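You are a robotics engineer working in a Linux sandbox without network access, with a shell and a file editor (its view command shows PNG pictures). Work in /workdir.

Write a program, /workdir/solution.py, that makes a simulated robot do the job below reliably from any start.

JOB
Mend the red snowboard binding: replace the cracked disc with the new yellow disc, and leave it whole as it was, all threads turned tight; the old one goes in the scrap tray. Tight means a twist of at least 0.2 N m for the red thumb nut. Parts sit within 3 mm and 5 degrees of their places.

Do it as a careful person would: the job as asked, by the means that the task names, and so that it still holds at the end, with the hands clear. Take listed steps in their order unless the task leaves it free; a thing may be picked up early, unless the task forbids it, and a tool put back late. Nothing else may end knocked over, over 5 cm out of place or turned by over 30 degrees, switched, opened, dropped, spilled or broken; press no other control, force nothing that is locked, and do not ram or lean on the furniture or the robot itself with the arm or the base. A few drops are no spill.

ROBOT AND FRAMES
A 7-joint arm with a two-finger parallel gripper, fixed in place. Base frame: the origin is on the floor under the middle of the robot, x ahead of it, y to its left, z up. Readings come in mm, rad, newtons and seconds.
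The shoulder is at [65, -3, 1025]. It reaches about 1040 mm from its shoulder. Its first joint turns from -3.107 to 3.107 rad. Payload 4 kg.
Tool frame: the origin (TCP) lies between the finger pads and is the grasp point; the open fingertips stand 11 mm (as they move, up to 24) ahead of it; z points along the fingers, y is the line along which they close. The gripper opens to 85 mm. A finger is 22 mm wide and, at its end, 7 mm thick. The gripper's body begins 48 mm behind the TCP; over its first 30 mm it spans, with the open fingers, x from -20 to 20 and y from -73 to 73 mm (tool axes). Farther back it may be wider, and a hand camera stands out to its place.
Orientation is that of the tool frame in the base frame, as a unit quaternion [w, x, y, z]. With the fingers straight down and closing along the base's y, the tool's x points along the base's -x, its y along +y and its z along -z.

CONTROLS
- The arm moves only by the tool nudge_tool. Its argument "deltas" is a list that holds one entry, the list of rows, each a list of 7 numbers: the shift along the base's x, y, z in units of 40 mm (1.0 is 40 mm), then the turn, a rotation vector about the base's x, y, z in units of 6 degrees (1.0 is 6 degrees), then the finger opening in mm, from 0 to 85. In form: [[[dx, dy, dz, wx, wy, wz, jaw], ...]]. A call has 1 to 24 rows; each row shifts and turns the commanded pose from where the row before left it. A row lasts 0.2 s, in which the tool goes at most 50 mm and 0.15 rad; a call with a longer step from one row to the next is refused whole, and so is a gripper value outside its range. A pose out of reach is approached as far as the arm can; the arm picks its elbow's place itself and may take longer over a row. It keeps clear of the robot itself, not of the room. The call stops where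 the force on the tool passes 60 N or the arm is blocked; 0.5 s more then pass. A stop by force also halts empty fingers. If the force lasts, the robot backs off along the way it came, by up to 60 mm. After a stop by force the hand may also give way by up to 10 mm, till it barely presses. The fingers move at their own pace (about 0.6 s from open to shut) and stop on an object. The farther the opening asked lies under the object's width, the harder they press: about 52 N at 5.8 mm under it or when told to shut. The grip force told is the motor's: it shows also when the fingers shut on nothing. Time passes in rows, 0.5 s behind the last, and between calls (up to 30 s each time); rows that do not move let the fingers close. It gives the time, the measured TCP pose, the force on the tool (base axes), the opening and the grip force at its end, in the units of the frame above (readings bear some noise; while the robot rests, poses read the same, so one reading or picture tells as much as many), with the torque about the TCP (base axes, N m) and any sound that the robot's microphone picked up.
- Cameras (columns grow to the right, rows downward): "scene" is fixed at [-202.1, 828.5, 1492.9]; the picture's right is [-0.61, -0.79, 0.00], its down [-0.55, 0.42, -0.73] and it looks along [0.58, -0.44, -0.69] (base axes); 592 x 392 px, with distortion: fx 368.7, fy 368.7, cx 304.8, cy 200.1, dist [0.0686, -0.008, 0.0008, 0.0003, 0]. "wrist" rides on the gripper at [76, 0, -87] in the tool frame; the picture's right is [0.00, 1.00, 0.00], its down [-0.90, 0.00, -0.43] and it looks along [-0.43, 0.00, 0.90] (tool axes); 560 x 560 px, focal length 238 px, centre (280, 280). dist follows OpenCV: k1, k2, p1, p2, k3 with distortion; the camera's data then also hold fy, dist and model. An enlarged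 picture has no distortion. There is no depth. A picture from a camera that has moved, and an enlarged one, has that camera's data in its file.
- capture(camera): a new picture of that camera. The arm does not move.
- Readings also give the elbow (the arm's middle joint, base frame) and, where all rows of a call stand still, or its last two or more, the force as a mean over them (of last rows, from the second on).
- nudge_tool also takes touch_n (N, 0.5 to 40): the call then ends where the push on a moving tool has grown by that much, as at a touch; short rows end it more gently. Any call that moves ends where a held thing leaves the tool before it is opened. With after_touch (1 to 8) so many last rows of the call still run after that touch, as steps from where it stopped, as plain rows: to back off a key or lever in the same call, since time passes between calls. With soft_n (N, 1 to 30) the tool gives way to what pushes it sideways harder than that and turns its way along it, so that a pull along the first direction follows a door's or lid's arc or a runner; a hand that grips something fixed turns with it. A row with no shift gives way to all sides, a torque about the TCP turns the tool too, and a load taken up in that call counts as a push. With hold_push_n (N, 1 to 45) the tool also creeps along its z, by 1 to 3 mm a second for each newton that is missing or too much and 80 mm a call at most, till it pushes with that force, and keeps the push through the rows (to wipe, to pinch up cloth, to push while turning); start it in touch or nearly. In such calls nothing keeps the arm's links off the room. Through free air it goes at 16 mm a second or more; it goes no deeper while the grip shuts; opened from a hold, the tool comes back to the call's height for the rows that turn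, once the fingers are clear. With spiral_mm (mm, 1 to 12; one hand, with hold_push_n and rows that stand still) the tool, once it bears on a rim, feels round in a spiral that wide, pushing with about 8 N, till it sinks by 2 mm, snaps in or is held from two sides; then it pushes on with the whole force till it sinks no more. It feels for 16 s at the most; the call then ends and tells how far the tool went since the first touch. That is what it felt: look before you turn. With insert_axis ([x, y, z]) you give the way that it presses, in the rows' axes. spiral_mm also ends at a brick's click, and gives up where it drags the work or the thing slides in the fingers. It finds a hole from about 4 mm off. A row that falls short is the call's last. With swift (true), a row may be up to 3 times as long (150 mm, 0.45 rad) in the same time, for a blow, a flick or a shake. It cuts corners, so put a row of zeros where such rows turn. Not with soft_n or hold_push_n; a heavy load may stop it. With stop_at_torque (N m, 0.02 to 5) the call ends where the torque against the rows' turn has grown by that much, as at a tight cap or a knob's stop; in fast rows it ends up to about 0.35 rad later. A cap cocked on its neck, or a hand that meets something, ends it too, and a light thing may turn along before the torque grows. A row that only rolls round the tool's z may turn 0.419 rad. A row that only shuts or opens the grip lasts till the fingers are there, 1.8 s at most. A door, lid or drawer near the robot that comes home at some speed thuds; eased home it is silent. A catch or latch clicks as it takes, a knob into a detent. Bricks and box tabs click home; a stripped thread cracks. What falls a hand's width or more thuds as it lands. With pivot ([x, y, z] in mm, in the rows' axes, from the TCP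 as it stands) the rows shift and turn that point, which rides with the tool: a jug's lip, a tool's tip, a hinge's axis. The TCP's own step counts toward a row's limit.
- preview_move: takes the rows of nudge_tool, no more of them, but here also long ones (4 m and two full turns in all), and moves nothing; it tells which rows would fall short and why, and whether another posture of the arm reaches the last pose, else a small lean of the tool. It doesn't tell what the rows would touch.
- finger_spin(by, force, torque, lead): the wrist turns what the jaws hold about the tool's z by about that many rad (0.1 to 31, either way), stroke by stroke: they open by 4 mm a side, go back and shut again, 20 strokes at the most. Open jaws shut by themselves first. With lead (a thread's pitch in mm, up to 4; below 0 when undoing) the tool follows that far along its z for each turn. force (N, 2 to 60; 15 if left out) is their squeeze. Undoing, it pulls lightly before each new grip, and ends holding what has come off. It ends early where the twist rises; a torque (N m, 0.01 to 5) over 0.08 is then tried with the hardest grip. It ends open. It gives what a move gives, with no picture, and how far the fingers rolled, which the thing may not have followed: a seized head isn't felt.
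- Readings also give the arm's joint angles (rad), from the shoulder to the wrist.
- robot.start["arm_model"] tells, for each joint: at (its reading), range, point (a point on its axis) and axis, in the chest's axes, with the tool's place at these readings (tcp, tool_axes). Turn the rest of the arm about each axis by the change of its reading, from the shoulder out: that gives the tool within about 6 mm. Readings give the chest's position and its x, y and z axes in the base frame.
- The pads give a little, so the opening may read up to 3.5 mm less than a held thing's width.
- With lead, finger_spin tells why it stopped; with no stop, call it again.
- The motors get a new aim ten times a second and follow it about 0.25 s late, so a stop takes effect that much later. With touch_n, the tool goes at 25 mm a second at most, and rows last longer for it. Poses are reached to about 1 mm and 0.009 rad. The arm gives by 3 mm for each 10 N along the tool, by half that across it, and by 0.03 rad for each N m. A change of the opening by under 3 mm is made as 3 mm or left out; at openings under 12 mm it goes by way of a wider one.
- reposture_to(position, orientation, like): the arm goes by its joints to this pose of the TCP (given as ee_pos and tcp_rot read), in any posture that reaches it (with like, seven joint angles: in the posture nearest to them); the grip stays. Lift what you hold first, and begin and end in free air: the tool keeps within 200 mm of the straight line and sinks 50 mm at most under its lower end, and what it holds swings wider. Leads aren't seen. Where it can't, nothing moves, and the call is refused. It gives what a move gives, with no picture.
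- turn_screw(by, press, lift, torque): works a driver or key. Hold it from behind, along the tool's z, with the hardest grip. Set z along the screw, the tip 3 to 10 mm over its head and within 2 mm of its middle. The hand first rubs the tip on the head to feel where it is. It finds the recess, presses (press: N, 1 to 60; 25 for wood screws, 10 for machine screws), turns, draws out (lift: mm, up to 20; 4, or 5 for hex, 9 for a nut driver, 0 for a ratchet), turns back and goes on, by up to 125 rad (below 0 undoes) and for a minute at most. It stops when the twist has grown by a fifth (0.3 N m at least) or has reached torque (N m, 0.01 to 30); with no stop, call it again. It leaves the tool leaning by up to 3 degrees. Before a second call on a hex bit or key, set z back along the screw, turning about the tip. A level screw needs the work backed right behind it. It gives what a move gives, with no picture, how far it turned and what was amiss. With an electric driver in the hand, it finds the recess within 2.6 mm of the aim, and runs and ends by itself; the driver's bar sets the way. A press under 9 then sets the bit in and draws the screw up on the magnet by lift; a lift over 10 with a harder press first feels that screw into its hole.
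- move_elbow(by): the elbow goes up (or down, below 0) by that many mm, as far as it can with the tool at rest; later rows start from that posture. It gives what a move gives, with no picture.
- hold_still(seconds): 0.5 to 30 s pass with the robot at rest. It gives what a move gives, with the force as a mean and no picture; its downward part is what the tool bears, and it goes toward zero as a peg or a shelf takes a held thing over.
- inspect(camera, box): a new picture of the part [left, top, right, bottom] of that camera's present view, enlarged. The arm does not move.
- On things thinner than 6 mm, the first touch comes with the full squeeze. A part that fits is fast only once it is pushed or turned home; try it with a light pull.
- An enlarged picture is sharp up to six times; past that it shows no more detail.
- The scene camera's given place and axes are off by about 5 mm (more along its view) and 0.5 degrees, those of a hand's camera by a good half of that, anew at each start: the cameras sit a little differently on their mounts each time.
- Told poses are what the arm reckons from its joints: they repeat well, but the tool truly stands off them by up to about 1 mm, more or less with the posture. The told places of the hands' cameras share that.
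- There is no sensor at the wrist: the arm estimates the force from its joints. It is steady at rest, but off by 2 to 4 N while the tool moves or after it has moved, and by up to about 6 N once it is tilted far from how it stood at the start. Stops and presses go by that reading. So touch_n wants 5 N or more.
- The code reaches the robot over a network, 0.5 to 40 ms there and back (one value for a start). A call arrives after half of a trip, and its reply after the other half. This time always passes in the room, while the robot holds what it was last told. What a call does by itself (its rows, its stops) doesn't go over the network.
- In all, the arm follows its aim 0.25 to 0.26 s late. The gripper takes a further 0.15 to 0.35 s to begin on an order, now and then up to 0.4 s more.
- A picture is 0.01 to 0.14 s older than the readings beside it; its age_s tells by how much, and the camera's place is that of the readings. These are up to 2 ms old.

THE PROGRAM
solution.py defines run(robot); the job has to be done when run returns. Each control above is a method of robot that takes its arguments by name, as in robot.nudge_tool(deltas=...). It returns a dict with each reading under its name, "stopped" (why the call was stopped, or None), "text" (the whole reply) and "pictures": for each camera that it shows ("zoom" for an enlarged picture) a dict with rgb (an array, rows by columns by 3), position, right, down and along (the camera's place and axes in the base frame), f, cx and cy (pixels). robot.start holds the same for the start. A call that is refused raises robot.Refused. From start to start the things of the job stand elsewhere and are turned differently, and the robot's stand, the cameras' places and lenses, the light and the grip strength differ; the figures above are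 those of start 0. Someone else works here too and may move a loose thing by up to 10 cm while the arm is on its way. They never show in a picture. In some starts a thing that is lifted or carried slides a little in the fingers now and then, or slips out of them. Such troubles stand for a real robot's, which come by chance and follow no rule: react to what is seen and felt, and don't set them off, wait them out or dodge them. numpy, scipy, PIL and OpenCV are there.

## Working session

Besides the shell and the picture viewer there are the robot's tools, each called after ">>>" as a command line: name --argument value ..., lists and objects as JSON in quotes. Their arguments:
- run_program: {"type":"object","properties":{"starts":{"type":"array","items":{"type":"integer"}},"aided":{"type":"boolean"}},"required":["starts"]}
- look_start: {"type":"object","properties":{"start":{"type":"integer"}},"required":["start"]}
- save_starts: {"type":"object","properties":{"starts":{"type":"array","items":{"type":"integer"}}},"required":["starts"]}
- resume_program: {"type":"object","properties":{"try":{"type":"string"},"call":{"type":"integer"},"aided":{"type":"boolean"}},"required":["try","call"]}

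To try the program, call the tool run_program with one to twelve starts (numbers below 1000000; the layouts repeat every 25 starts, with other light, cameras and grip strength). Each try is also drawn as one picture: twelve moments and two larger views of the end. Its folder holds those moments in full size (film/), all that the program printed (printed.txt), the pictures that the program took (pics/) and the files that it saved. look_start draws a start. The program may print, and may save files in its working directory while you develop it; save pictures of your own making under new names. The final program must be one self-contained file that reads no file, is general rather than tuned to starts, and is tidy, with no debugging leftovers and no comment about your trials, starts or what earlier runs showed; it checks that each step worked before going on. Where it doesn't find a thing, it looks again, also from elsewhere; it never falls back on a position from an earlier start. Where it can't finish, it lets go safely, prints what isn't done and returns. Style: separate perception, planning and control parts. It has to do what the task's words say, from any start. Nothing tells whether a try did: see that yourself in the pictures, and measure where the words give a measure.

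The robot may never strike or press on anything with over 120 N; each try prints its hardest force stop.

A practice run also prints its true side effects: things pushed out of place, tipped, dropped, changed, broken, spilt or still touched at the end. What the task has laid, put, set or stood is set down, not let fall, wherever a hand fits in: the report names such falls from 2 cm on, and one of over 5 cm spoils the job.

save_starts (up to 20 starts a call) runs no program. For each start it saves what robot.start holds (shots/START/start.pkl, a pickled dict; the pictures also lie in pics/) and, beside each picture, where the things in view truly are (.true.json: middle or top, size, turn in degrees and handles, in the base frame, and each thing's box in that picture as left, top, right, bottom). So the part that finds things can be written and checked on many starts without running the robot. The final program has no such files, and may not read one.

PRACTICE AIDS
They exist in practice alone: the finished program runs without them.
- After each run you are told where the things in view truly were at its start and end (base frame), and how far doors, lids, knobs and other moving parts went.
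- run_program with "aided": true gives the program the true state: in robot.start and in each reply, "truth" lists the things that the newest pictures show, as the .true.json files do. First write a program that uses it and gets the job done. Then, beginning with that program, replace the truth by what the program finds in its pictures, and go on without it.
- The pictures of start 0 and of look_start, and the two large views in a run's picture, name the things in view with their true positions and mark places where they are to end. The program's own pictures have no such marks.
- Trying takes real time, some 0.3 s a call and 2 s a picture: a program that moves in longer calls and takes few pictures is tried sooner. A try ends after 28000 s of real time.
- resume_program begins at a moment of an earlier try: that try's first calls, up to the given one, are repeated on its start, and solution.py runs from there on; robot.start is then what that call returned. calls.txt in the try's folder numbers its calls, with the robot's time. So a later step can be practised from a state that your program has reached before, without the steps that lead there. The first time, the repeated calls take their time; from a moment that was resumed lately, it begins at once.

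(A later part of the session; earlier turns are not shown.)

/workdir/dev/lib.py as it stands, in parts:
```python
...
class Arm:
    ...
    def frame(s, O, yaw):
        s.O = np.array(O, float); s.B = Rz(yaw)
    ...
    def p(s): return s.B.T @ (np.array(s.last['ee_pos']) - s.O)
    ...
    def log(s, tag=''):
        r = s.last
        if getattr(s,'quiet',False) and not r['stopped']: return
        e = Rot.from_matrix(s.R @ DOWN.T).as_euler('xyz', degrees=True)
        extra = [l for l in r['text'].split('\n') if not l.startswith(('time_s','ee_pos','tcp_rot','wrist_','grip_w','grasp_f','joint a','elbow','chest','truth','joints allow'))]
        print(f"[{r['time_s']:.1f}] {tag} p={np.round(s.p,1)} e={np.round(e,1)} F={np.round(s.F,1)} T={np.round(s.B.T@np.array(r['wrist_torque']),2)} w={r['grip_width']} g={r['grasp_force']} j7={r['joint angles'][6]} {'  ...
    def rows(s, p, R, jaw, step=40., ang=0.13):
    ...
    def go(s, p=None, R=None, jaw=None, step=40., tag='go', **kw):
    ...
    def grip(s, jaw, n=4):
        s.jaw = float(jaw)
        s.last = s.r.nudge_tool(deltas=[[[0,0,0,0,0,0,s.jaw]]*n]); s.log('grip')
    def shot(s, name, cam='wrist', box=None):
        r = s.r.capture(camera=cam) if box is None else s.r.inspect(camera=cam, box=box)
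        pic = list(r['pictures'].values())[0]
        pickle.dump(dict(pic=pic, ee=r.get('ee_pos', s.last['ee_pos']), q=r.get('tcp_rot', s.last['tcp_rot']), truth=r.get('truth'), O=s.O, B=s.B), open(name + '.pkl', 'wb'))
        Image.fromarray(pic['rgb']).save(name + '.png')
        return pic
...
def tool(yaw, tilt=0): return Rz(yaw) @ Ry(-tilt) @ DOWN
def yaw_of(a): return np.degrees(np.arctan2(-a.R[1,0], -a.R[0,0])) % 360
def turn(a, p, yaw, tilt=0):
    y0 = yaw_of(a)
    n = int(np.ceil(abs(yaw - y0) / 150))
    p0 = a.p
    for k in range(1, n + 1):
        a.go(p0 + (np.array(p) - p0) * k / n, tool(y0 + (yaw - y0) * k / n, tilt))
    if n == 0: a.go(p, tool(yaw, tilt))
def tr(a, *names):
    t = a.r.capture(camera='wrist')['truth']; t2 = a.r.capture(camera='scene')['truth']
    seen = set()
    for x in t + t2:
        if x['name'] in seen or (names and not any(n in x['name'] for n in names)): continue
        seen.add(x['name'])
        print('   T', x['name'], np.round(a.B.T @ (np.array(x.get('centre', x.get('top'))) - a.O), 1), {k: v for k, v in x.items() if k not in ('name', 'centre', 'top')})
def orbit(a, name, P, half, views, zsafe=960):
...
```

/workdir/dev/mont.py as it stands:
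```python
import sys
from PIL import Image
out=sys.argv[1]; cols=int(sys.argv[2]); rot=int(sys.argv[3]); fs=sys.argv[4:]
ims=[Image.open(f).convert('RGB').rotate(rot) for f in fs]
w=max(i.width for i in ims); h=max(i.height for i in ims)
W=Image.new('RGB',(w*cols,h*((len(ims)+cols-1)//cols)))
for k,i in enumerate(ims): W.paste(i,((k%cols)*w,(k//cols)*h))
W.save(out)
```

>>> run_program --starts '[0]' --aided true

```text
start 0: the program ran to its end; ended at 198 s after 183 calls; force stops 0; side effects: none; picture: runs/007_start0/film.png
truly, at the start (base frame, mm): red baseplate middle [452.0, 353.0, 788.0], turned -45.0 degrees; yellow disc middle [465.0, 607.0, 748.0], turned -120.0 degrees; red-striped footbed middle [452.0, 353.0, 792.0], turned -45.0 degrees; red highback middle [497.0, 398.0, 849.0], turned -45.0 degrees; red strap middle [424.0, 325.0, 829.0], turned -45.0 degrees; cracked disc middle [449.0, 350.0, 781.0], turned -45.0 degrees; bind scrap top [113.0, 580.0, 744.0], turned -45.0 degrees; scrap tray middle [113.0, 580.0, 752.0], turned -45.0 degrees
truly, at the end (base frame, mm): red baseplate middle [452.0, 353.0, 788.0], turned -45.0 degrees; yellow disc middle [465.0, 607.0, 748.0], turned -120.0 degrees; red thumb nut middle [431.0, 332.0, 794.0], turned -45.0 degrees; red thumb nut middle [467.0, 368.0, 794.0], turned -45.0 degrees; red-striped footbed middle [356.0, 449.0, 786.0], turned -45.0 degrees; red highback middle [502.0, 177.0, 815.0], turned -45.0 degrees; red strap middle [598.0, 272.0, 811.0], turned -45.0 degrees; cracked disc middle [449.0, 350.0, 781.0], turned -45.0 degrees; bind scrap top [113.0, 580.0, 744.0], turned -45.0 degrees; blue highback middle [723.0, 172.0, 849.0], turned -45.0 degrees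; blue strap middle [651.0, 99.0, 829.0], turned -45.0 degrees; blue-striped footbed middle [678.0, 127.0, 792.0], turned -45.0 degrees; blue thumb nut middle [658.0, 106.0, 794.0], turned -45.0 degrees; blue baseplate middle [678.0, 127.0, 788.0], turned -45.0 degrees; green disc middle [675.0, 124.0, 781.0], turned -45.0 degrees; leaflet middle [618.0, 708.0, 873.0], turned -47.0 degrees
.06] w=35.3 g=0.0 j7=1.927 
   T red highback [ -84.9 -159.8  815. ] {'size': [129.0, 76.0, 119.0], 'yaw': -45.0, 'tilt': 0, 'foot_top_z': [755.0, 874.0]}
[110.0] go p=[ -18.2 -220.9  959.7] e=[  0.2 -24.4 134.9] F=[-0.9 -0.8  0.7] T=[ 0.05 -0.16 -0.09] w=85.0 g=0.1 j7=-0.325 
[140.0] go p=[-66.3  56.4 960.3] e=[ -0.2 -34.2 -40.1] F=[-0.4 -1.3  0.6] T=[ 0.16 -0.18 -0.18] w=85.0 g=0.1 j7=1.23 
[144.5] go p=[  0.4   0.7 930.2] e=[  0.1  -0.  179.7] F=[-0.1 -0.8  0.2] T=[-0.02 -0.01 -0.06] w=85.0 g=0.1 j7=-0.103 
[145.7] go p=[  9.5  -0.  899.4] e=[   0.1   -0.1 -179.7] F=[-1.7 -0.1  0.3] T=[ 0.06 -0.21 -0.01] w=78.1 g=0.0 j7=-0.101 
[146.8] go p=[ 10.5  -0.3 809. ] e=[   0.     0.1 -179.8] F=[-1.1  0.8  0.4] T=[-0.21 -0.19 -0.07] w=78.1 g=0.0 j7=-0.147 
[148.9] grip p=[ 10.4   0.2 809.6] e=[  -0.2    0.2 -179.8] F=[-1.2  0.8  0.9] T=[-0.18 -0.21 -0.1 ] w=53.6 g=51.8 j7=-0.147 mean force: [-1.45, -0.22, 0.81]
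[150.0] go p=[ 10.   -0.  813.2] e=[  -0.2    0.2 -179.8] F=[-1.1 -1.   0.5] T=[ 0.18 -0.06  0.  ] w=53.6 g=51.7 j7=-0.145 heard: pop
[150.9] go p=[  9.8  -0.1 817. ] e=[  -0.2    0.2 -179.8] F=[-0.6 -0.9 -1. ] T=[ 0.11 -0.04  0.  ] w=53.6 g=51.6 j7=-0.143 
[151.9] go p=[ 10.   -0.1 821.9] e=[  -0.2    0.2 -179.8] F=[-0.2 -1.3 -0.6] T=[ 0.04 -0.06 -0.1 ] w=53.6 g=51.4 j7=-0.141 
[152.8] go p=[ 10.    0.3 879.7] e=[ -0.   -0.1 179.9] F=[-0.1 -1.  -0.4] T=[0.06 0.06 0.03] w=53.6 g=51.5 j7=-0.124 
[154.4] go p=[ 10.3 134.3 880.2] e=[  0.2  -0.1 179.8] F=[-0.8  0.1 -0.2] T=[-0.12 -0.23  0.  ] w=53.6 g=51.1 j7=-0.368 
[155.3] go p=[ 10.3 135.3 812.8] e=[  -0.     0.3 -179.7] F=[-0.1  0.4 -0.9] T=[-0.16  0.08 -0.08] w=53.6 g=51.7 j7=-0.384 
[156.5] go p=[  9.8 135.5 804.7] e=[   0.     0.1 -179.9] F=[-0.8 -0.9  1. ] T=[ 0.2  -0.17 -0.05] w=53.6 g=52.2 j7=-0.389 stopped in row 1: the force on the tool changed by as much as was asked; the commanded pos
[158.2] grip p=[ 10.  135.6 804.6] e=[  -0.     0.3 -180. ] F=[-0.3 -0.8  0.8] T=[ 0.18 -0.08 -0.07] w=78.5 g=0.1 j7=-0.391 mean force: [0.34, -0.76, 0.85]
   T red-striped footbed [  4.2 135.8 786. ] {'size': [76.0, 177.0, 29.0], 'yaw': -45.0, 'tilt': 0, 'foot_top_z': [772.0, 801.0]}
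[159.6] go p=[ 10.3 135.1 900.3] e=[  -0.    -0.1 -180. ] F=[-0.4  0.7  1. ] T=[-0.08  0.04 -0.09] w=78.5 g=0.1 j7=-0.354 
[198.0] go p=[ 37.9   4.5 923.3] e=[   1.1  -28.5 -161.8] F=[-2.3 -0.3  0.9] T=[-0.33 -0.15 -0.09] w=85.3 g=0.0 j7=0.367 out of reach, approached as far as the arm can: row 1 (row 1: joint 6 at its end (1 is at
```

```bash
cd /workdir/runs/007_start0; grep -A1 -E "T red|heard|stopped" printed.txt | cut -c1-170 | head -30; python3 ../../dev/mont.py /workdir/pics/m.png 3 180 hp1.png hp2.png f2.png nut0.png nut1.png nut4.png
```

```text
[14.6] go p=[  50.3 -159.6  843.4] e=[  0.    0.3 -90.3] F=[-1.3  0.8  1.5] T=[-0.28 -0.11 -0.13] w=43.6 g=51.9 j7=1.979 stopped in row 1: the force on the tool changed b
[35.2] go p=[ 104.9 -106.9  957.8] e=[   0.4  -19.1 -134.6] F=[-0.8  0.   1. ] T=[ 0.04  0.02 -0.14] w=85.3 g=0.1 j7=0.991 
--
[76.3] go p=[ -52.  -160.4  861.8] e=[ -9.1  -0.4 -90.2] F=[-0.4 -1.8  0.7] T=[ 0.28  0.11 -0.21] w=8.3 g=51.9 j7=1.934 stopped in row 1: the force on the tool changed by
[77.8] grip p=[ -52.  -160.4  861.9] e=[ -9.1  -0.4 -90.2] F=[-0.1 -1.8  0.6] T=[ 0.27  0.1  -0.2 ] w=14.4 g=0.0 j7=1.934 mean force: [1.19, -1.39, 0.62]
   T red highback [ -84.9 -159.8  815. ] {'size': [129.0, 76.0, 119.0], 'yaw': -45.0, 'tilt': 0, 'foot_top_z': [755.0, 874.0]}
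[79.6] grip p=[ -52.  -160.4  861.9] e=[ -9.1  -0.4 -90.2] F=[-0.1 -1.8  0.6] T=[ 0.28  0.09 -0.21] w=35.3 g=0.0 j7=1.934 mean force: [1.22, -1.41, 0.58]
   T red highback [ -84.9 -159.8  815. ] {'size': [129.0, 76.0, 119.0], 'yaw': -45.0, 'tilt': 0, 'foot_top_z': [755.0, 874.0]}
[81.1] go p=[ -42.7 -159.8  931.5] e=[ -9.1  -0.4 -90. ] F=[-1.1 -0.3  1.4] T=[ 0.1  -0.08 -0.06] w=35.3 g=0.0 j7=1.927 
   T red highback [ -84.9 -159.8  815. ] {'size': [129.0, 76.0, 119.0], 'yaw': -45.0, 'tilt': 0, 'foot_top_z': [755.0, 874.0]}
[110.0] go p=[ -18.2 -220.9  959.7] e=[  0.2 -24.4 134.9] F=[-0.9 -0.8  0.7] T=[ 0.05 -0.16 -0.09] w=85.0 g=0.1 j7=-0.325 
--
[150.0] go p=[ 10.   -0.  813.2] e=[  -0.2    0.2 -179.8] F=[-1.1 -1.   0.5] T=[ 0.18 -0.06  0.  ] w=53.6 g=51.7 j7=-0.145 heard: pop
[150.9] go p=[  9.8  -0.1 817. ] e=[  -0.2    0.2 -179.8] F=[-0.6 -0.9 -1. ] T=[ 0.11 -0.04  0.  ] w=53.6 g=51.6 j7=-0.143 
--
[156.5] go p=[  9.8 135.5 804.7] e=[   0.     0.1 -179.9] F=[-0.8 -0.9  1. ] T=[ 0.2  -0.17 -0.05] w=53.6 g=52.2 j7=-0.389 stopped in row 1: the force on the tool changed
[158.2] grip p=[ 10.  135.6 804.6] e=[  -0.     0.3 -180. ] F=[-0.3 -0.8  0.8] T=[ 0.18 -0.08 -0.07] w=78.5 g=0.1 j7=-0.391 mean force: [0.34, -0.76, 0.85]
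   T red-striped footbed [  4.2 135.8 786. ] {'size': [76.0, 177.0, 29.0], 'yaw': -45.0, 'tilt': 0, 'foot_top_z': [772.0, 801.0]}
[159.6] go p=[ 10.3 135.1 900.3] e=[  -0.    -0.1 -180. ] F=[-0.4  0.7  1. ] T=[-0.08  0.04 -0.09] w=78.5 g=0.1 j7=-0.354 
```

View /workdir/pics/m.png

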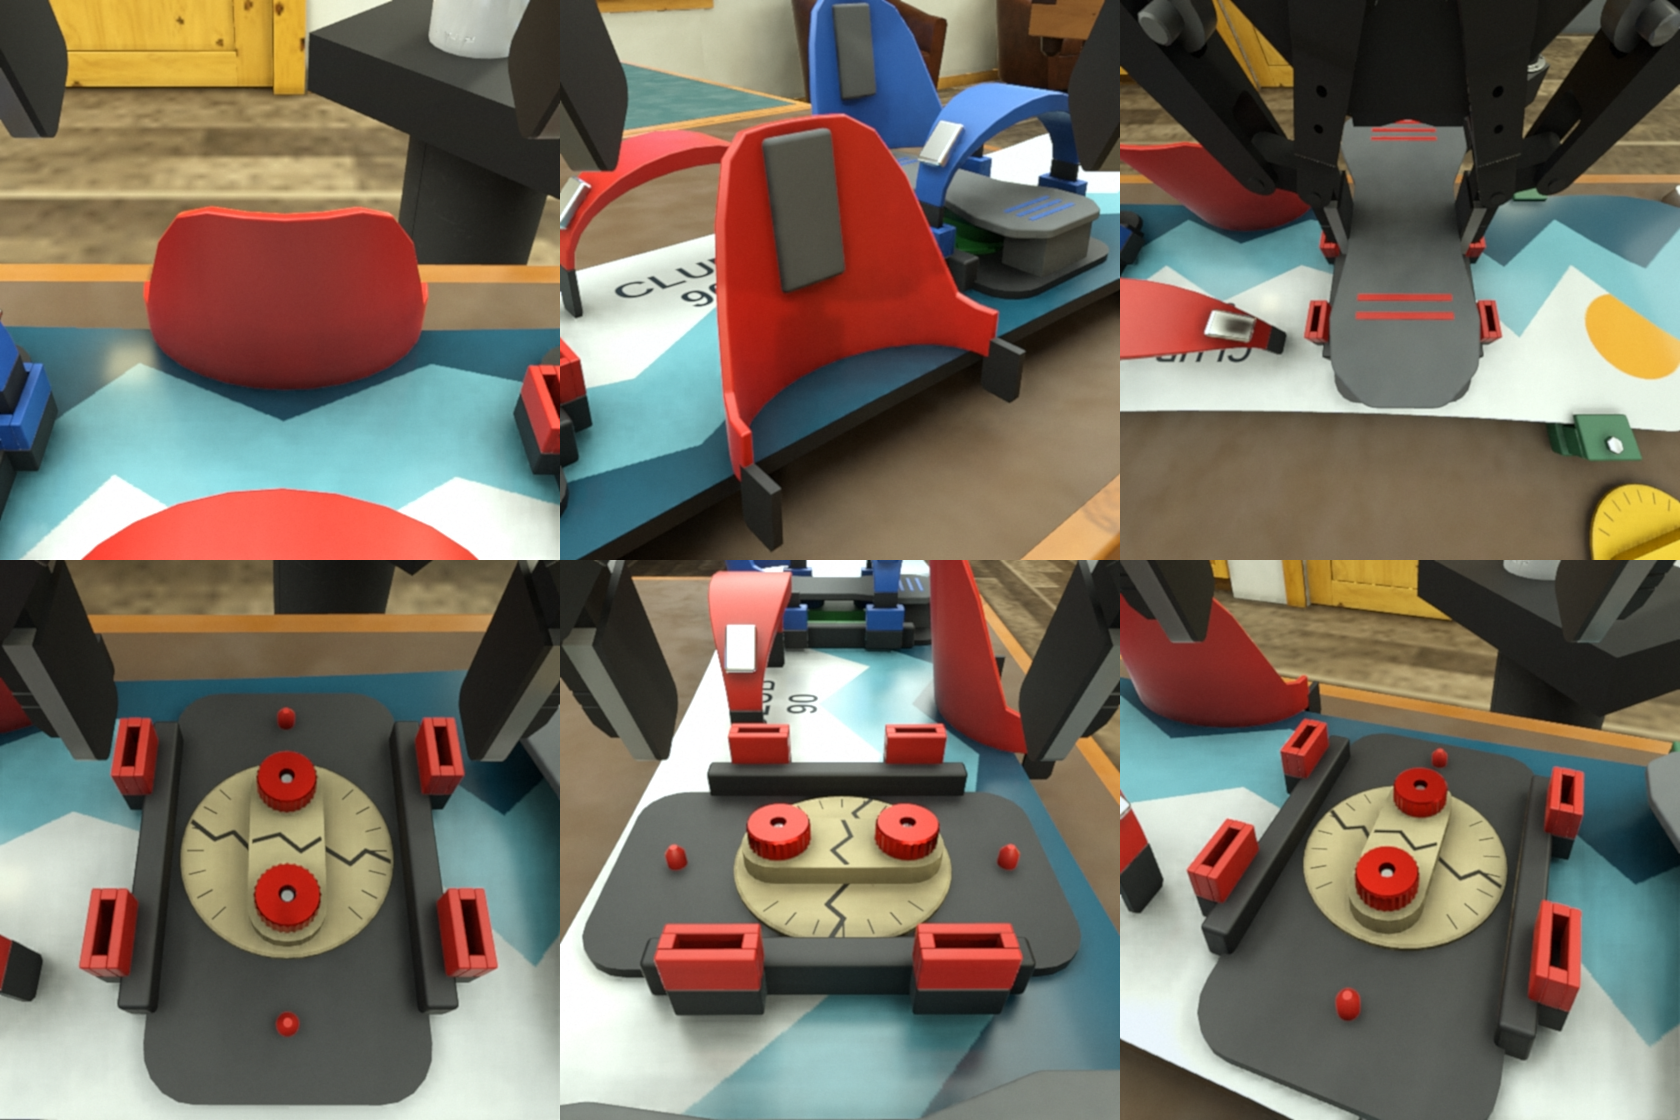

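```bash
cd /workdir; tail -2 runs/007_start0/calls.txt; cat > dev/e1.py <<'EOF'
def spin(a, **kw):
    a.last = a.r.finger_spin(**kw); a.log('spin'); print('    ', a.last['text'].split('chest axes')[1][55:600].replace('\n',' | '))
    print('    keys', [k for k in a.last if k not in a.r.start])
    a.jaw = a.last['grip_width']
def run(robot):
    a = Arm(robot); a.quiet=True
    a.frame([449, 350, 0], 45)   # x toward the heel, y toward the nose
    a.go([25.4,0,900], tool(180), jaw=38)
    a.go([25.4,0,830], tool(180)); a.quiet=False
    a.go([25.4,0,815], tool(180), step=8)
    a.shot('n0')
    spin(a, by=-12, lead=-1, force=40); tr(a,'red thumb')
    a.shot('n1')
    spin(a, by=-12, lead=-1, force=20); tr(a,'red thumb')
    a.shot('n2')
EOF
cat dev/lib.py dev/e1.py > solution.py
```

```text
182 197.1 s inspect
183 198.0 s nudge_tool
```

>>> resume_program --try "007_start0" --call 183 --aided true

```text
start 0: the program ran to its end; ended at 339 s after 12 calls; force stops 0; side effects: none; picture: runs/008_start0/film.png
truly, at the start (base frame, mm): red baseplate middle [452.0, 353.0, 788.0], turned -45.0 degrees; yellow disc middle [465.0, 607.0, 748.0], turned -120.0 degrees; red-striped footbed middle [452.0, 353.0, 792.0], turned -45.0 degrees; red highback middle [497.0, 398.0, 849.0], turned -45.0 degrees; red strap middle [424.0, 325.0, 829.0], turned -45.0 degrees; cracked disc middle [449.0, 350.0, 781.0], turned -45.0 degrees; bind scrap top [113.0, 580.0, 744.0], turned -45.0 degrees; scrap tray middle [113.0, 580.0, 752.0], turned -45.0 degrees
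truly, at the end (base frame, mm): red baseplate middle [452.0, 353.0, 788.0], turned -45.0 degrees; yellow disc middle [465.0, 607.0, 748.0], turned -120.0 degrees; red thumb nut middle [431.0, 332.0, 794.0], turned -45.0 degrees; red thumb nut middle [467.0, 368.0, 798.0], turned -110.0 degrees; red-striped footbed middle [356.0, 449.0, 786.0], turned -45.0 degrees; red highback middle [502.0, 177.0, 815.0], turned -45.0 degrees; red strap middle [598.0, 272.0, 811.0], turned -45.0 degrees; cracked disc middle [449.0, 350.0, 781.0], turned -45.0 degrees; bind scrap top [113.0, 580.0, 744.0], turned -45.0 degrees; blue-striped footbed middle [678.0, 127.0, 792.0], turned -45.0 degrees; blue baseplate middle [678.0, 127.0, 788.0], turned -45.0 degrees; green disc middle [675.0, 124.0, 781.0], turned -45.0 degrees; blue thumb nut middle [658.0, 106.0, 794.0], turned -45.0 degrees; blue strap middle [651.0, 99.0, 829.0], turned -45.0 degrees; leaflet middle [618.0, 708.0, 873.0], turned -47.0 degrees; scrap tray middle [113.0, 580.0, 752.0], turned -45.0 degrees
[201.4] go p=[ 25.    0.6 815.1] e=[  -0.5    0.1 -179.8] F=[-1.2 -1.2  0.2] T=[ 0.21 -0.15  0.01] w=37.4 g=0.1 j7=0.176 
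[270.2] spin p=[ 25.    0.5 817.4] e=[  0.    0.  -32.8] F=[-0.5 -0.2  1.1] T=[ 0.03 -0.14  0.08] w=37.4 g=0.1 j7=2.173 mean force: [-0.25, -0.42, 1.03] | fingers rolled: -12.008 | strokes: 6
     ingers rolled: -12.008 | strokes: 6
    keys ['mean force', 'fingers rolled', 'strokes']
   T red thumb nut [-25.5   0.  794. ] {'size': [25.0, 24.0, 10.0], 'yaw': -45.0, 'tilt': 0, 'foot_top_z': [789.0, 799.0]}
[338.6] spin p=[ 25.7   0.4 819.4] e=[ -0.9   0.4 -65. ] F=[-1.1 -0.8 -0.2] T=[-0.01 -0.14 -0.06] w=37.4 g=0.0 j7=1.667 mean force: [-0.13, -1.27, -0.23] | fingers rolled: -12.008 | strokes: 5
     ingers rolled: -12.008 | strokes: 5
    keys ['mean force', 'fingers rolled', 'strokes']
   T red thumb nut [-25.5   0.  794. ] {'size': [25.0, 24.0, 10.0], 'yaw': -45.0, 'tilt': 0, 'foot_top_z': [789.0, 799.0]}
```

```bash
cd /workdir; tail -1 runs/008_start0/calls.txt; cat > dev/e1.py <<'EOF'
def spin(a, **kw):
    a.last = a.r.finger_spin(**kw); a.log('spin')
    print('    keys', {k:a.last[k] for k in a.last if k not in a.r.start or k=='stopped'})
    a.jaw = 0 if a.last['grasp_force']>3 else a.last['grip_width']
def run(robot):
    a = Arm(robot); a.jaw=37.4
    a.frame([449, 350, 0], 45)   # x toward the heel, y toward the nose
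    spin(a, by=-31, lead=-1, force=20); tr(a,'red thumb')
    a.shot('n2')
    if a.jaw>0: spin(a, by=-31, lead=-1, force=20); tr(a,'red thumb')
    a.go([a.p[0],a.p[1],860])
    turn(a,[25,0,860],180)
    a.shot('n3'); a.shot('n3z',box=[200,240,360,400])
    a.go([70,25,860]); a.go([70,25,812]); a.go([70,25,795],touch_n=6); a.grip(38); a.go([70,25,860]); tr(a,'red thumb')
    a.go([-25.4,0,860]); a.go([-25.4,0,830]); a.go([-25.4,0,815],step=8)
    spin(a, by=-31, lead=-1, force=30); tr(a,'red thumb')
    if a.jaw>0: spin(a, by=-31, lead=-1, force=30); tr(a,'red thumb')
    a.go([a.p[0],a.p[1],860])
    turn(a,[25,0,860],180)
    a.go([70,-25,860]); a.go([70,-25,812]); a.go([70,-25,795],touch_n=6); a.grip(38); a.go([70,-25,860]); tr(a,'red thumb')
    a.jaw=85
    orbit(a, 'stud', [10,0,790], 110, [(180,25,200),(270,50,200),(320,60,200)], 930)
EOF
cat dev/lib.py dev/e1.py > solution.py
```

```text
195 338.7 s capture
```

>>> resume_program --try "008_start0" --call 195 --aided true

```text
start 0: the program ran to its end; ended at 581 s after 54 calls; force stops 0; side effects: none; picture: runs/009_start0/film.png
truly, at the start (base frame, mm): red baseplate middle [452.0, 353.0, 788.0], turned -45.0 degrees; yellow disc middle [465.0, 607.0, 748.0], turned -120.0 degrees; red-striped footbed middle [452.0, 353.0, 792.0], turned -45.0 degrees; red highback middle [497.0, 398.0, 849.0], turned -45.0 degrees; red strap middle [424.0, 325.0, 829.0], turned -45.0 degrees; cracked disc middle [449.0, 350.0, 781.0], turned -45.0 degrees; bind scrap top [113.0, 580.0, 744.0], turned -45.0 degrees; scrap tray middle [113.0, 580.0, 752.0], turned -45.0 degrees
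truly, at the end (base frame, mm): red baseplate middle [452.0, 353.0, 788.0], turned -45.0 degrees; yellow disc middle [465.0, 607.0, 748.0], turned -120.0 degrees; red thumb nut middle [431.0, 332.0, 797.0], turned 113.0 degrees; red thumb nut middle [473.0, 390.0, 788.0], turned 8.0 degrees; red-striped footbed middle [356.0, 449.0, 786.0], turned -45.0 degrees; red highback middle [502.0, 177.0, 815.0], turned -45.0 degrees; red strap middle [598.0, 272.0, 811.0], turned -45.0 degrees; cracked disc middle [449.0, 349.0, 781.0], turned -45.0 degrees; bind scrap top [113.0, 580.0, 744.0], turned -45.0 degrees; blue strap middle [651.0, 99.0, 829.0], turned -45.0 degrees; blue-striped footbed middle [678.0, 127.0, 792.0], turned -45.0 degrees; blue highback middle [723.0, 172.0, 849.0], turned -45.0 degrees; blue thumb nut middle [693.0, 141.0, 794.0], turned -45.0 degrees; green disc middle [675.0, 124.0, 781.0], turned -45.0 degrees; blue baseplate middle [678.0, 127.0, 788.0], turned -45.0 degrees; scrap tray middle [113.0, 580.0, 752.0], turned -45.0 degrees
T=[-0.11 -0.13 -0.1 ] w=37.4 g=0.0 j7=2.864 mean force: [-1.09, -0.62, 0.57] | fingers rolled: -9.268 | strokes: 5
    keys {'stopped': None, 'mean force': [-1.09, -0.62, 0.57], 'fingers rolled': -9.268, 'strokes': 5}
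   T red thumb nut [-25.5   0.  795. ] {'size': [25.0, 24.0, 10.0], 'yaw': 125.0, 'tilt': 0, 'foot_top_z': [790.0, 800.0]}
[556.1] spin p=[-24.9  -0.1 819.1] e=[ 0.4 -0.7 20.2] F=[-1.6 -0.3  0.4] T=[-0.09 -0.23 -0.1 ] w=37.4 g=0.1 j7=2.812 mean force: [-0.92, -1.33, 0.37] | fingers rolled: -12.392 | strokes: 5
    keys {'stopped': None, 'mean force': [-0.92, -1.33, 0.37], 'fingers rolled': -12.392, 'strokes': 5}
   T red thumb nut [-25.5   0.  797. ] {'size': [25.0, 24.0, 10.0], 'yaw': 113.0, 'tilt': 0, 'foot_top_z': [792.0, 802.0]}
[557.1] go p=[-24.9   0.1 860.1] e=[ 0.3 -0.9 20.2] F=[-0.3 -1.6  0.7] T=[ 0.12 -0.11 -0.1 ] w=37.4 g=0.2 j7=2.854 
[559.2] go p=[-17.9   1.1 859.6] e=[ 0.1 -0.6 48.9] F=[-1.3 -1.6  0.4] T=[ 0.08 -0.12  0.08] w=37.4 g=0.0 j7=3.063 out of reach, approached as far as the arm can: row 5 (row 5: joint 6, 7 at its end (1 is 
[559.9] go p=[-17.9   1.1 859.9] e=[ 0.1 -0.6 48.9] F=[-1.2 -1.6  0.3] T=[ 0.08 -0.11  0.07] w=37.4 g=0.1 j7=3.061 out of reach, approached as far as the arm can: row 1 (row 1: joint 6, 7 at its end (1 is 
[560.7] go p=[-17.9   1.1 859.9] e=[ 0.1 -0.6 48.9] F=[-1.2 -1.5  0.3] T=[ 0.08 -0.11  0.07] w=37.4 g=0.1 j7=3.061 out of reach, approached as far as the arm can: row 1 (row 1: joint 6, 7 at its end (1 is 
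[561.4] go p=[-17.9   1.1 859.9] e=[ 0.1 -0.6 48.9] F=[-1.3 -1.6  0.3] T=[ 0.08 -0.11  0.07] w=37.4 g=0.2 j7=3.061 out of reach, approached as far as the arm can: row 1 (row 1: joint 6, 7 at its end (1 is 
[562.1] go p=[-17.9   1.1 859.9] e=[ 0.1 -0.6 48.9] F=[-1.3 -1.6  0.3] T=[ 0.09 -0.12  0.07] w=37.4 g=0.1 j7=3.061 out of reach, approached as far as the arm can: row 1 (row 1: joint 6, 7 at its end (1 is 
[563.4] grip p=[-17.9   1.1 859.9] e=[ 0.1 -0.6 48.9] F=[-1.2 -1.5  0.3] T=[ 0.08 -0.11  0.07] w=37.4 g=0.1 j7=3.061 mean force: [0.22, -1.94, 0.31]
[564.1] go p=[-17.9   1.1 859.9] e=[ 0.1 -0.6 48.9] F=[-1.2 -1.5  0.3] T=[ 0.08 -0.11  0.07] w=37.4 g=0.1 j7=3.061 out of reach, approached as far as the arm can: row 1 (row 1: joint 6, 7 at its end (1 is 
   T red thumb nut [-25.5   0.  797. ] {'size': [25.0, 24.0, 10.0], 'yaw': 113.0, 'tilt': 0, 'foot_top_z': [792.0, 802.0]}
[581.4] go p=[-36.1  39.2 930.2] e=[ -0.1 -34.5 -40. ] F=[-0.6 -1.4 -0.5] T=[ 0.13 -0.27 -0.16] w=85.3 g=0.2 j7=1.011
```

```bash
cd /workdir/runs/009_start0; head -24 printed.txt | cut -c1-330; python3 ../../dev/mont.py /workdir/pics/m.png 3 180 n3z.png stud0.png stud2.png
```

```text
[409.4] spin p=[ 25.2  -0.5 825.8] e=[ 0.1  0.9 15.3] F=[-2.  -0.4  0.3] T=[ 0.03 -0.33 -0.21] w=24.8 g=51.6 j7=2.889 fingers rolled: -13.963 | strokes: 5 | stopped: it has come off its thread and is still held
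    keys {'stopped': 'it has come off its thread and is still held', 'fingers rolled': -13.963, 'strokes': 5}
   T red thumb nut [-25.5   0.  794. ] {'size': [25.0, 24.0, 10.0], 'yaw': -45.0, 'tilt': 0, 'foot_top_z': [789.0, 799.0]}
[410.4] go p=[ 24.7  -0.4 860.8] e=[ 0.1  0.9 15.3] F=[-1.1 -0.8  0.2] T=[ 0.18 -0.12 -0.01] w=24.8 g=52.5 j7=2.915 
[412.2] go p=[ 25.5   0.1 860.5] e=[ 0.2  0.6 41.3] F=[-1.3 -1.8  0.6] T=[ 0.15 -0.13 -0.11] w=24.8 g=52.0 j7=3.061 out of reach, approached as far as the arm can: row 5 (row 5: joint 7 at its end (1 is at 
[412.9] go p=[ 25.5   0.1 860.8] e=[ 0.2  0.6 41.2] F=[-1.3 -1.9  0.6] T=[ 0.16 -0.13 -0.11] w=24.8 g=52.0 j7=3.061 out of reach, approached as far as the arm can: row 1 (row 1: joint 7 at its end (1 is at 
[414.4] go p=[ 30.6   5.  859.6] e=[ 0.1  0.7 40.8] F=[-1.6 -0.8  1.2] T=[-0.06 -0.13  0.03] w=24.8 g=51.9 j7=3.061 out of reach, approached as far as the arm can: row 1 (row 1: joint 6, 7 at its end (1 is 
[415.1] go p=[ 39.5   9.4 847.8] e=[-0.1  0.4 40.2] F=[-1.1 -0.9  0.1] T=[ 0.11 -0.08 -0.05] w=24.8 g=51.6 j7=3.06 out of reach, approached as far as the arm can: row 1 (row 1: joint 7 at its end (1 is at 
[416.1] go p=[ 43.6  10.5 838.8] e=[-0.1  0.6 39.7] F=[-0.9 -1.5  0. ] T=[ 0.17 -0.08  0.  ] w=24.8 g=51.8 j7=3.058 out of reach, approached as far as the arm can: row 1 (row 1: joint 7 at its end (1 is at 
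[417.8] grip p=[ 43.6  10.6 838.8] e=[-0.1  0.6 39.7] F=[-1.1 -1.5  0.1] T=[ 0.18 -0.09 -0.01] w=37.4 g=0.3 j7=3.058 mean force: [0.35, -1.74, 0.04]
[418.5] go p=[ 45.5  11.  839.9] e=[-0.1  0.6 39.7] F=[-1.6 -0.4  0.2] T=[-0.03 -0.17  0.01] w=37.4 g=0.1 j7=3.063 out of reach, approached as far as the arm can: row 1 (row 1: joint 7 at its end (1 is at 
   T red thumb nut [-25.5   0.  794. ] {'size': [25.0, 24.0, 10.0], 'yaw': -45.0, 'tilt': 0, 'foot_top_z': [789.0, 799.0]}
[419.5] go p=[-25.9  -0.1 859.7] e=[-0.3  0.3 39.7] F=[-1.4 -0.8 -0.3] T=[ 0.19 -0.18 -0.06] w=37.4 g=0.0 j7=2.908 
[420.2] go p=[-24.9   0.4 830.8] e=[-0.1  0.4 39.7] F=[-1.2 -1.5  0.8] T=[ 0.24 -0.17 -0.22] w=37.4 g=0.1 j7=2.913 
[421.1] go p=[-26.1  -0.1 814.6] e=[-0.   0.5 39.7] F=[-0.2 -1.2  1.5] T=[ 0.15  0.04 -0.09] w=37.4 g=0.1 j7=2.906 
[485.9] spin p=[-24.7   0.6 815.9] e=[-0.7 -0.3 29.8] F=[-1.1  0.3  0.6] T=[-0.11 -0.13 -0.1 ] w=37.4 g=0.0 j7=2.864 mean force: [-1.09, -0.62, 0.57] | fingers rolled: -9.268 | strokes: 5
    keys {'stopped': None, 'mean force': [-1.09, -0.62, 0.57], 'fingers rolled': -9.268, 'strokes': 5}
   T red thumb nut [-25.5   0.  795. ] {'size': [25.0, 24.0, 10.0], 'yaw': 125.0, 'tilt': 0, 'foot_top_z': [790.0, 800.0]}
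[556.1] spin p=[-24.9  -0.1 819.1] e=[ 0.4 -0.7 20.2] F=[-1.6 -0.3  0.4] T=[-0.09 -0.23 -0.1 ] w=37.4 g=0.1 j7=2.812 mean force: [-0.92, -1.33, 0.37] | fingers rolled: -12.392 | strokes: 5
    keys {'stopped': None, 'mean force': [-0.92, -1.33, 0.37], 'fingers rolled': -12.392, 'strokes': 5}
   T red thumb nut [-25.5   0.  797. ] {'size': [25.0, 24.0, 10.0], 'yaw': 113.0, 'tilt': 0, 'foot_top_z': [792.0, 802.0]}
[557.1] go p=[-24.9   0.1 860.1] e=[ 0.3 -0.9 20.2] F=[-0.3 -1.6  0.7] T=[ 0.12 -0.11 -0.1 ] w=37.4 g=0.2 j7=2.854 
[559.2] go p=[-17.9   1.1 859.6] e=[ 0.1 -0.6 48.9] F=[-1.3 -1.6  0.4] T=[ 0.08 -0.12  0.08] w=37.4 g=0.0 j7=3.063 out of reach, approached as far as the arm can: row 5 (row 5: joint 6, 7 at its end (1 is 
[559.9] go p=[-17.9   1.1 859.9] e=[ 0.1 -0.6 48.9] F=[-1.2 -1.6  0.3] T=[ 0.08 -0.11  0.07] w=37.4 g=0.1 j7=3.061 out of reach, approached as far as the arm can: row 1 (row 1: joint 6, 7 at its end (1 is 
```

View /workdir/pics/m.png

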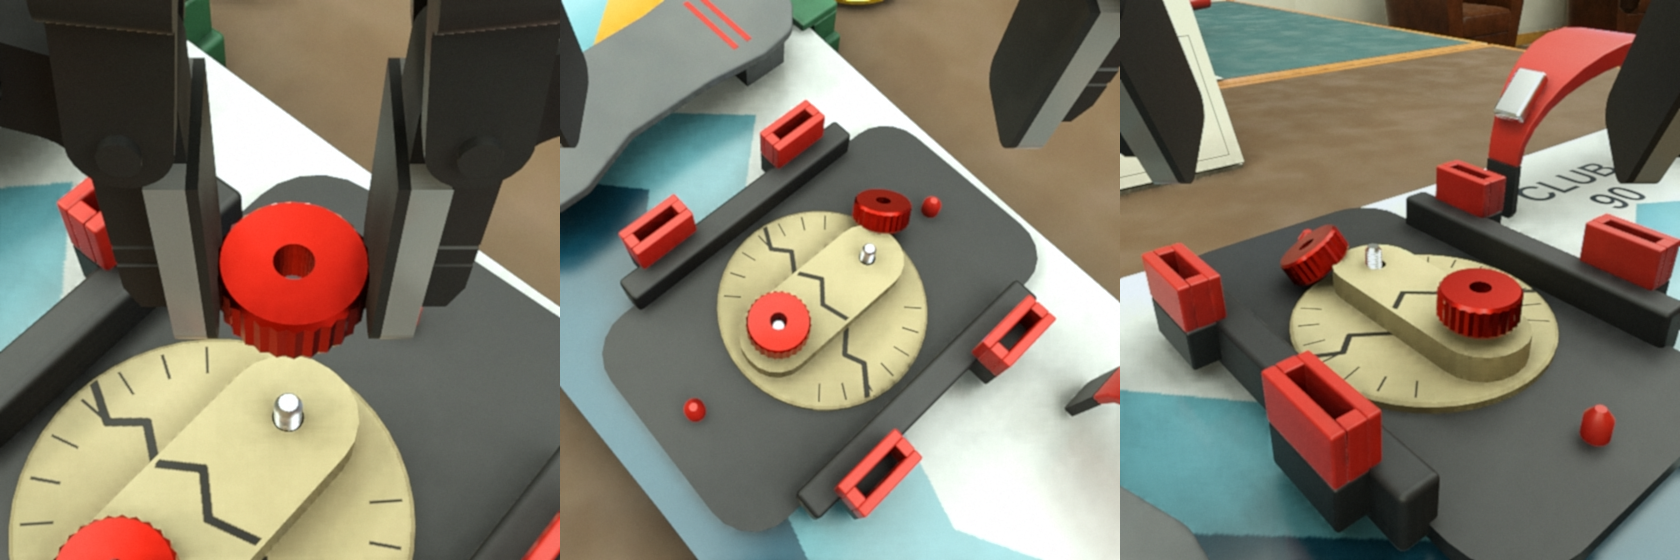

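```bash
cd /workdir
python3 - <<'EOF'
s=open('/workdir/dev/lib.py').read()
s=s.replace('''    y0 = yaw_of(a)
''','''    y0 = yaw_of(a)
    d = (yaw - y0 + 180) % 360 - 180
    d = min([d, d + 360, d - 360], key=lambda v: abs(np.degrees(a.last['joint angles'][6]) + v))
    yaw = y0 + d
''')
open('/workdir/dev/lib.py','w').write(s)
EOF
cat > dev/e1.py <<'EOF'
def spin(a, **kw):
    a.last = a.r.finger_spin(**kw); a.log('spin')
    a.jaw = 0 if a.last['grasp_force']>3 else a.last['grip_width']
def fine(a, p, R, n=4):
    for i in range(n):
        a.go(p, R, tag='fine')
def run(robot):
    a = Arm(robot); a.jaw=0; a.quiet=True
    a.frame([449, 350, 0], 45)   # x toward the heel, y toward the nose
    a.go([a.p[0],a.p[1],860])
    turn(a,[25,0,860],180)
    a.go([72,27,860]); a.go([72,27,812]); a.go([72,27,795],touch_n=6); a.grip(38); a.go([72,27,860]); tr(a,'red thumb')
    a.go([-25.4,0,860]); a.go([-25.4,0,830]); a.quiet=False
    fine(a,[-25.4,0,815],tool(180),6)
    for i in range(3):
        r=robot.capture(camera='wrist'); print(r.get('ee_pos'), r.get('tcp_rot'), r['pictures']['wrist']['position'], r.get('joint angles'))
    for i in range(5):
        spin(a, by=-31, lead=-1, force=30)
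        if a.jaw==0: break
    a.quiet=True
    a.go([a.p[0],a.p[1],860])
    turn(a,[25,0,860],180)
    a.go([72,-27,860]); a.go([72,-27,812]); a.go([72,-27,795],touch_n=6); a.grip(38); a.go([72,-27,860]); tr(a,'red thumb')
    a.jaw=85
    orbit(a, 'stud', [10,0,790], 110, [(180,25,200),(270,50,200),(320,60,200)], 930)
    turn(a,[0,0,900],180); a.go([0,0,830],tool(180),jaw=48); a.quiet=False
    a.go([0,0,805],tool(180)); a.shot('d0'); a.grip(0); a.shot('d1'); a.go([0,0,830],step=4); a.go([0,0,880]); a.shot('d2'); a.shot('d2z',box=[180,200,380,400]); a.shot('d_scene','scene',[250,110,340,200])
    tr(a,'crack')
    a.go([-75,400,880],tool(180)); a.go([-75,400,790]); a.go([-75,400,760],touch_n=6); a.grip(48); a.go([-75,400,900]); tr(a,'crack','scrap')
    a.jaw=85
    orbit(a, 'base', [10,0,790], 120, [(180,25,200),(270,50,200),(320,60,200),(90,30,200),(180,5,200)], 930)
    orbit(a, 'yel', [193,170,748], 70, [(0-40,45,200),(300,50,200)], 930)
EOF
cat dev/lib.py dev/e1.py > solution.py; grep -n finger runs/009_start0/calls.txt
```

```text
188:188 270.2 s finger_spin
192:192 338.6 s finger_spin
196:196 409.4 s finger_spin
215:215 485.9 s finger_spin
218:218 556.1 s finger_spin
```

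>>> resume_program --try "009_start0" --call 196 --aided true

```text
start 0: the program ran to its end; ended at 726 s after 117 calls; force stops 0; side effects: none; picture: runs/010_start0/film.png
truly, at the start (base frame, mm): red baseplate middle [452.0, 353.0, 788.0], turned -45.0 degrees; yellow disc middle [465.0, 607.0, 748.0], turned -120.0 degrees; red-striped footbed middle [452.0, 353.0, 792.0], turned -45.0 degrees; red highback middle [497.0, 398.0, 849.0], turned -45.0 degrees; red strap middle [424.0, 325.0, 829.0], turned -45.0 degrees; cracked disc middle [449.0, 350.0, 781.0], turned -45.0 degrees; bind scrap top [113.0, 580.0, 744.0], turned -45.0 degrees; scrap tray middle [113.0, 580.0, 752.0], turned -45.0 degrees
truly, at the end (base frame, mm): red baseplate middle [453.0, 351.0, 788.0], turned -46.0 degrees; yellow disc middle [465.0, 607.0, 748.0], turned -120.0 degrees; red thumb nut middle [521.0, 379.0, 782.0], turned 115.0 degrees; red thumb nut middle [483.0, 417.0, 782.0], turned 135.0 degrees; red-striped footbed middle [356.0, 449.0, 786.0], turned -45.0 degrees; red highback middle [502.0, 177.0, 815.0], turned -45.0 degrees; red strap middle [598.0, 272.0, 811.0], turned -45.0 degrees; cracked disc middle [113.0, 580.0, 752.0], turned -45.0 degrees; bind scrap top [113.0, 580.0, 744.0], turned -45.0 degrees; leaflet middle [618.0, 708.0, 873.0], turned -47.0 degrees; scrap tray middle [113.0, 580.0, 752.0], turned -45.0 degrees
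ow 1: the force on the tool changed by as much as was asked; the commanded pos
   T red thumb nut [ 71.4 -30.4 782. ] {'size': [25.0, 24.0, 10.0], 'yaw': 115.0, 'tilt': 0, 'foot_top_z': [777.0, 787.0]}
[658.5] go p=[-36.6  39.7 930.5] e=[  0.1 -34.5 -40.2] F=[ 0.6 -2.   0. ] T=[ 0.33 -0.02 -0.16] w=85.3 g=0.0 j7=1.216 
[663.0] go p=[  0.4  -0.1 900.1] e=[  -0.1   -0.2 -179.7] F=[-0.4 -1.6  0. ] T=[ 0.25 -0.03 -0.01] w=85.3 g=0.0 j7=-0.045 
[663.9] go p=[  0.1   0.8 831. ] e=[  -0.1    0.  -179.8] F=[ 0.3  0.1 -0.3] T=[-0.06 -0.13  0.  ] w=47.9 g=0.2 j7=-0.065 
[664.6] go p=[ -0.3  -0.6 803.7] e=[ -0.1   0.  179.7] F=[-0.8 -0.2  1.4] T=[-0.08 -0.11 -0.02] w=47.9 g=0.0 j7=-0.077 
[666.7] grip p=[ -0.3  -0.6 804.1] e=[ -0.1   0.1 179.7] F=[-0.7 -0.4  1.4] T=[-0.06 -0.09 -0.02] w=29.9 g=51.3 j7=-0.077 mean force: [-0.33, -0.77, 1.42]
[668.9] go p=[  0.3  -0.4 830.5] e=[ -0.1   0.1 179.7] F=[-0.6 -1.1  0.5] T=[ 0.22 -0.13 -0.08] w=29.9 g=51.7 j7=-0.07 
[669.8] go p=[  0.1   0.6 879.7] e=[ -0.1   0.  179.7] F=[-1.3 -1.3 -0.9] T=[ 0.07 -0.2  -0.17] w=29.9 g=52.2 j7=-0.059 
   T cracked disc [  0.   0. 857.] {'size': [88.0, 88.0, 16.0], 'yaw': -45.0, 'tilt': 0, 'foot_top_z': [848.0, 865.0]}
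[673.1] go p=[-75.1 399.2 879.7] e=[   0.4    0.1 -180. ] F=[-0.8 -1.2 -1. ] T=[ 0.01 -0.04 -0.07] w=29.9 g=51.6 j7=-0.791 
[674.2] go p=[-74.6 400.4 789.3] e=[   0.2    0.2 -179.8] F=[-1.8 -1.   1.1] T=[ 0.1  -0.33  0.06] w=29.9 g=51.9 j7=-0.805 
[675.8] go p=[-75.  400.3 775.6] e=[   0.     0.1 -179.8] F=[-1.6 -0.6  0.8] T=[ 0.01 -0.28  0.18] w=29.9 g=52.0 j7=-0.803 stopped in row 1: the force on the tool changed by as much as was asked; the commanded pos
[677.5] grip p=[-75.  400.3 775.7] e=[   0.     0.1 -179.8] F=[-1.4 -0.6  0.7] T=[-0.01 -0.3   0.17] w=47.9 g=0.1 j7=-0.803 mean force: [-0.66, -1.4, 0.65]
[678.8] go p=[-75.2 399.9 900.3] e=[   0.     0.1 -179.8] F=[-0.3 -2.8 -0.1] T=[ 0.39  0.19 -0.11] w=47.9 g=0.0 j7=-0.78 
   T cracked disc [-75.  400.2 752. ] {'size': [88.0, 88.0, 16.0], 'yaw': -45.0, 'tilt': 0, 'foot_top_z': [744.0, 760.0]}
   T bind scrap [-75.  400.2 744. ] {'size': [144.0, 119.0], 'yaw': -45.0}
   T scrap tray [-75.  400.2 752. ] {'size': [150.0, 125.0, 24.0], 'yaw': -45.0, 'tilt': 0, 'foot_top_z': [740.0, 764.0]}
[713.8] go p=[-14.    0.1 930.1] e=[  0.1  20.5 180. ] F=[ 0.3 -1.8  0.4] T=[ 0.07 -0.06 -0.06] w=85.0 g=0.2 j7=-0.049 
[726.4] go p=[168.3 211.6 930.5] e=[ -0.2 -24.5 -59.9] F=[-0.7 -0.7 -1.9] T=[-0.03 -0.27 -0.23] w=85.0 g=0.1 j7=1.587
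```

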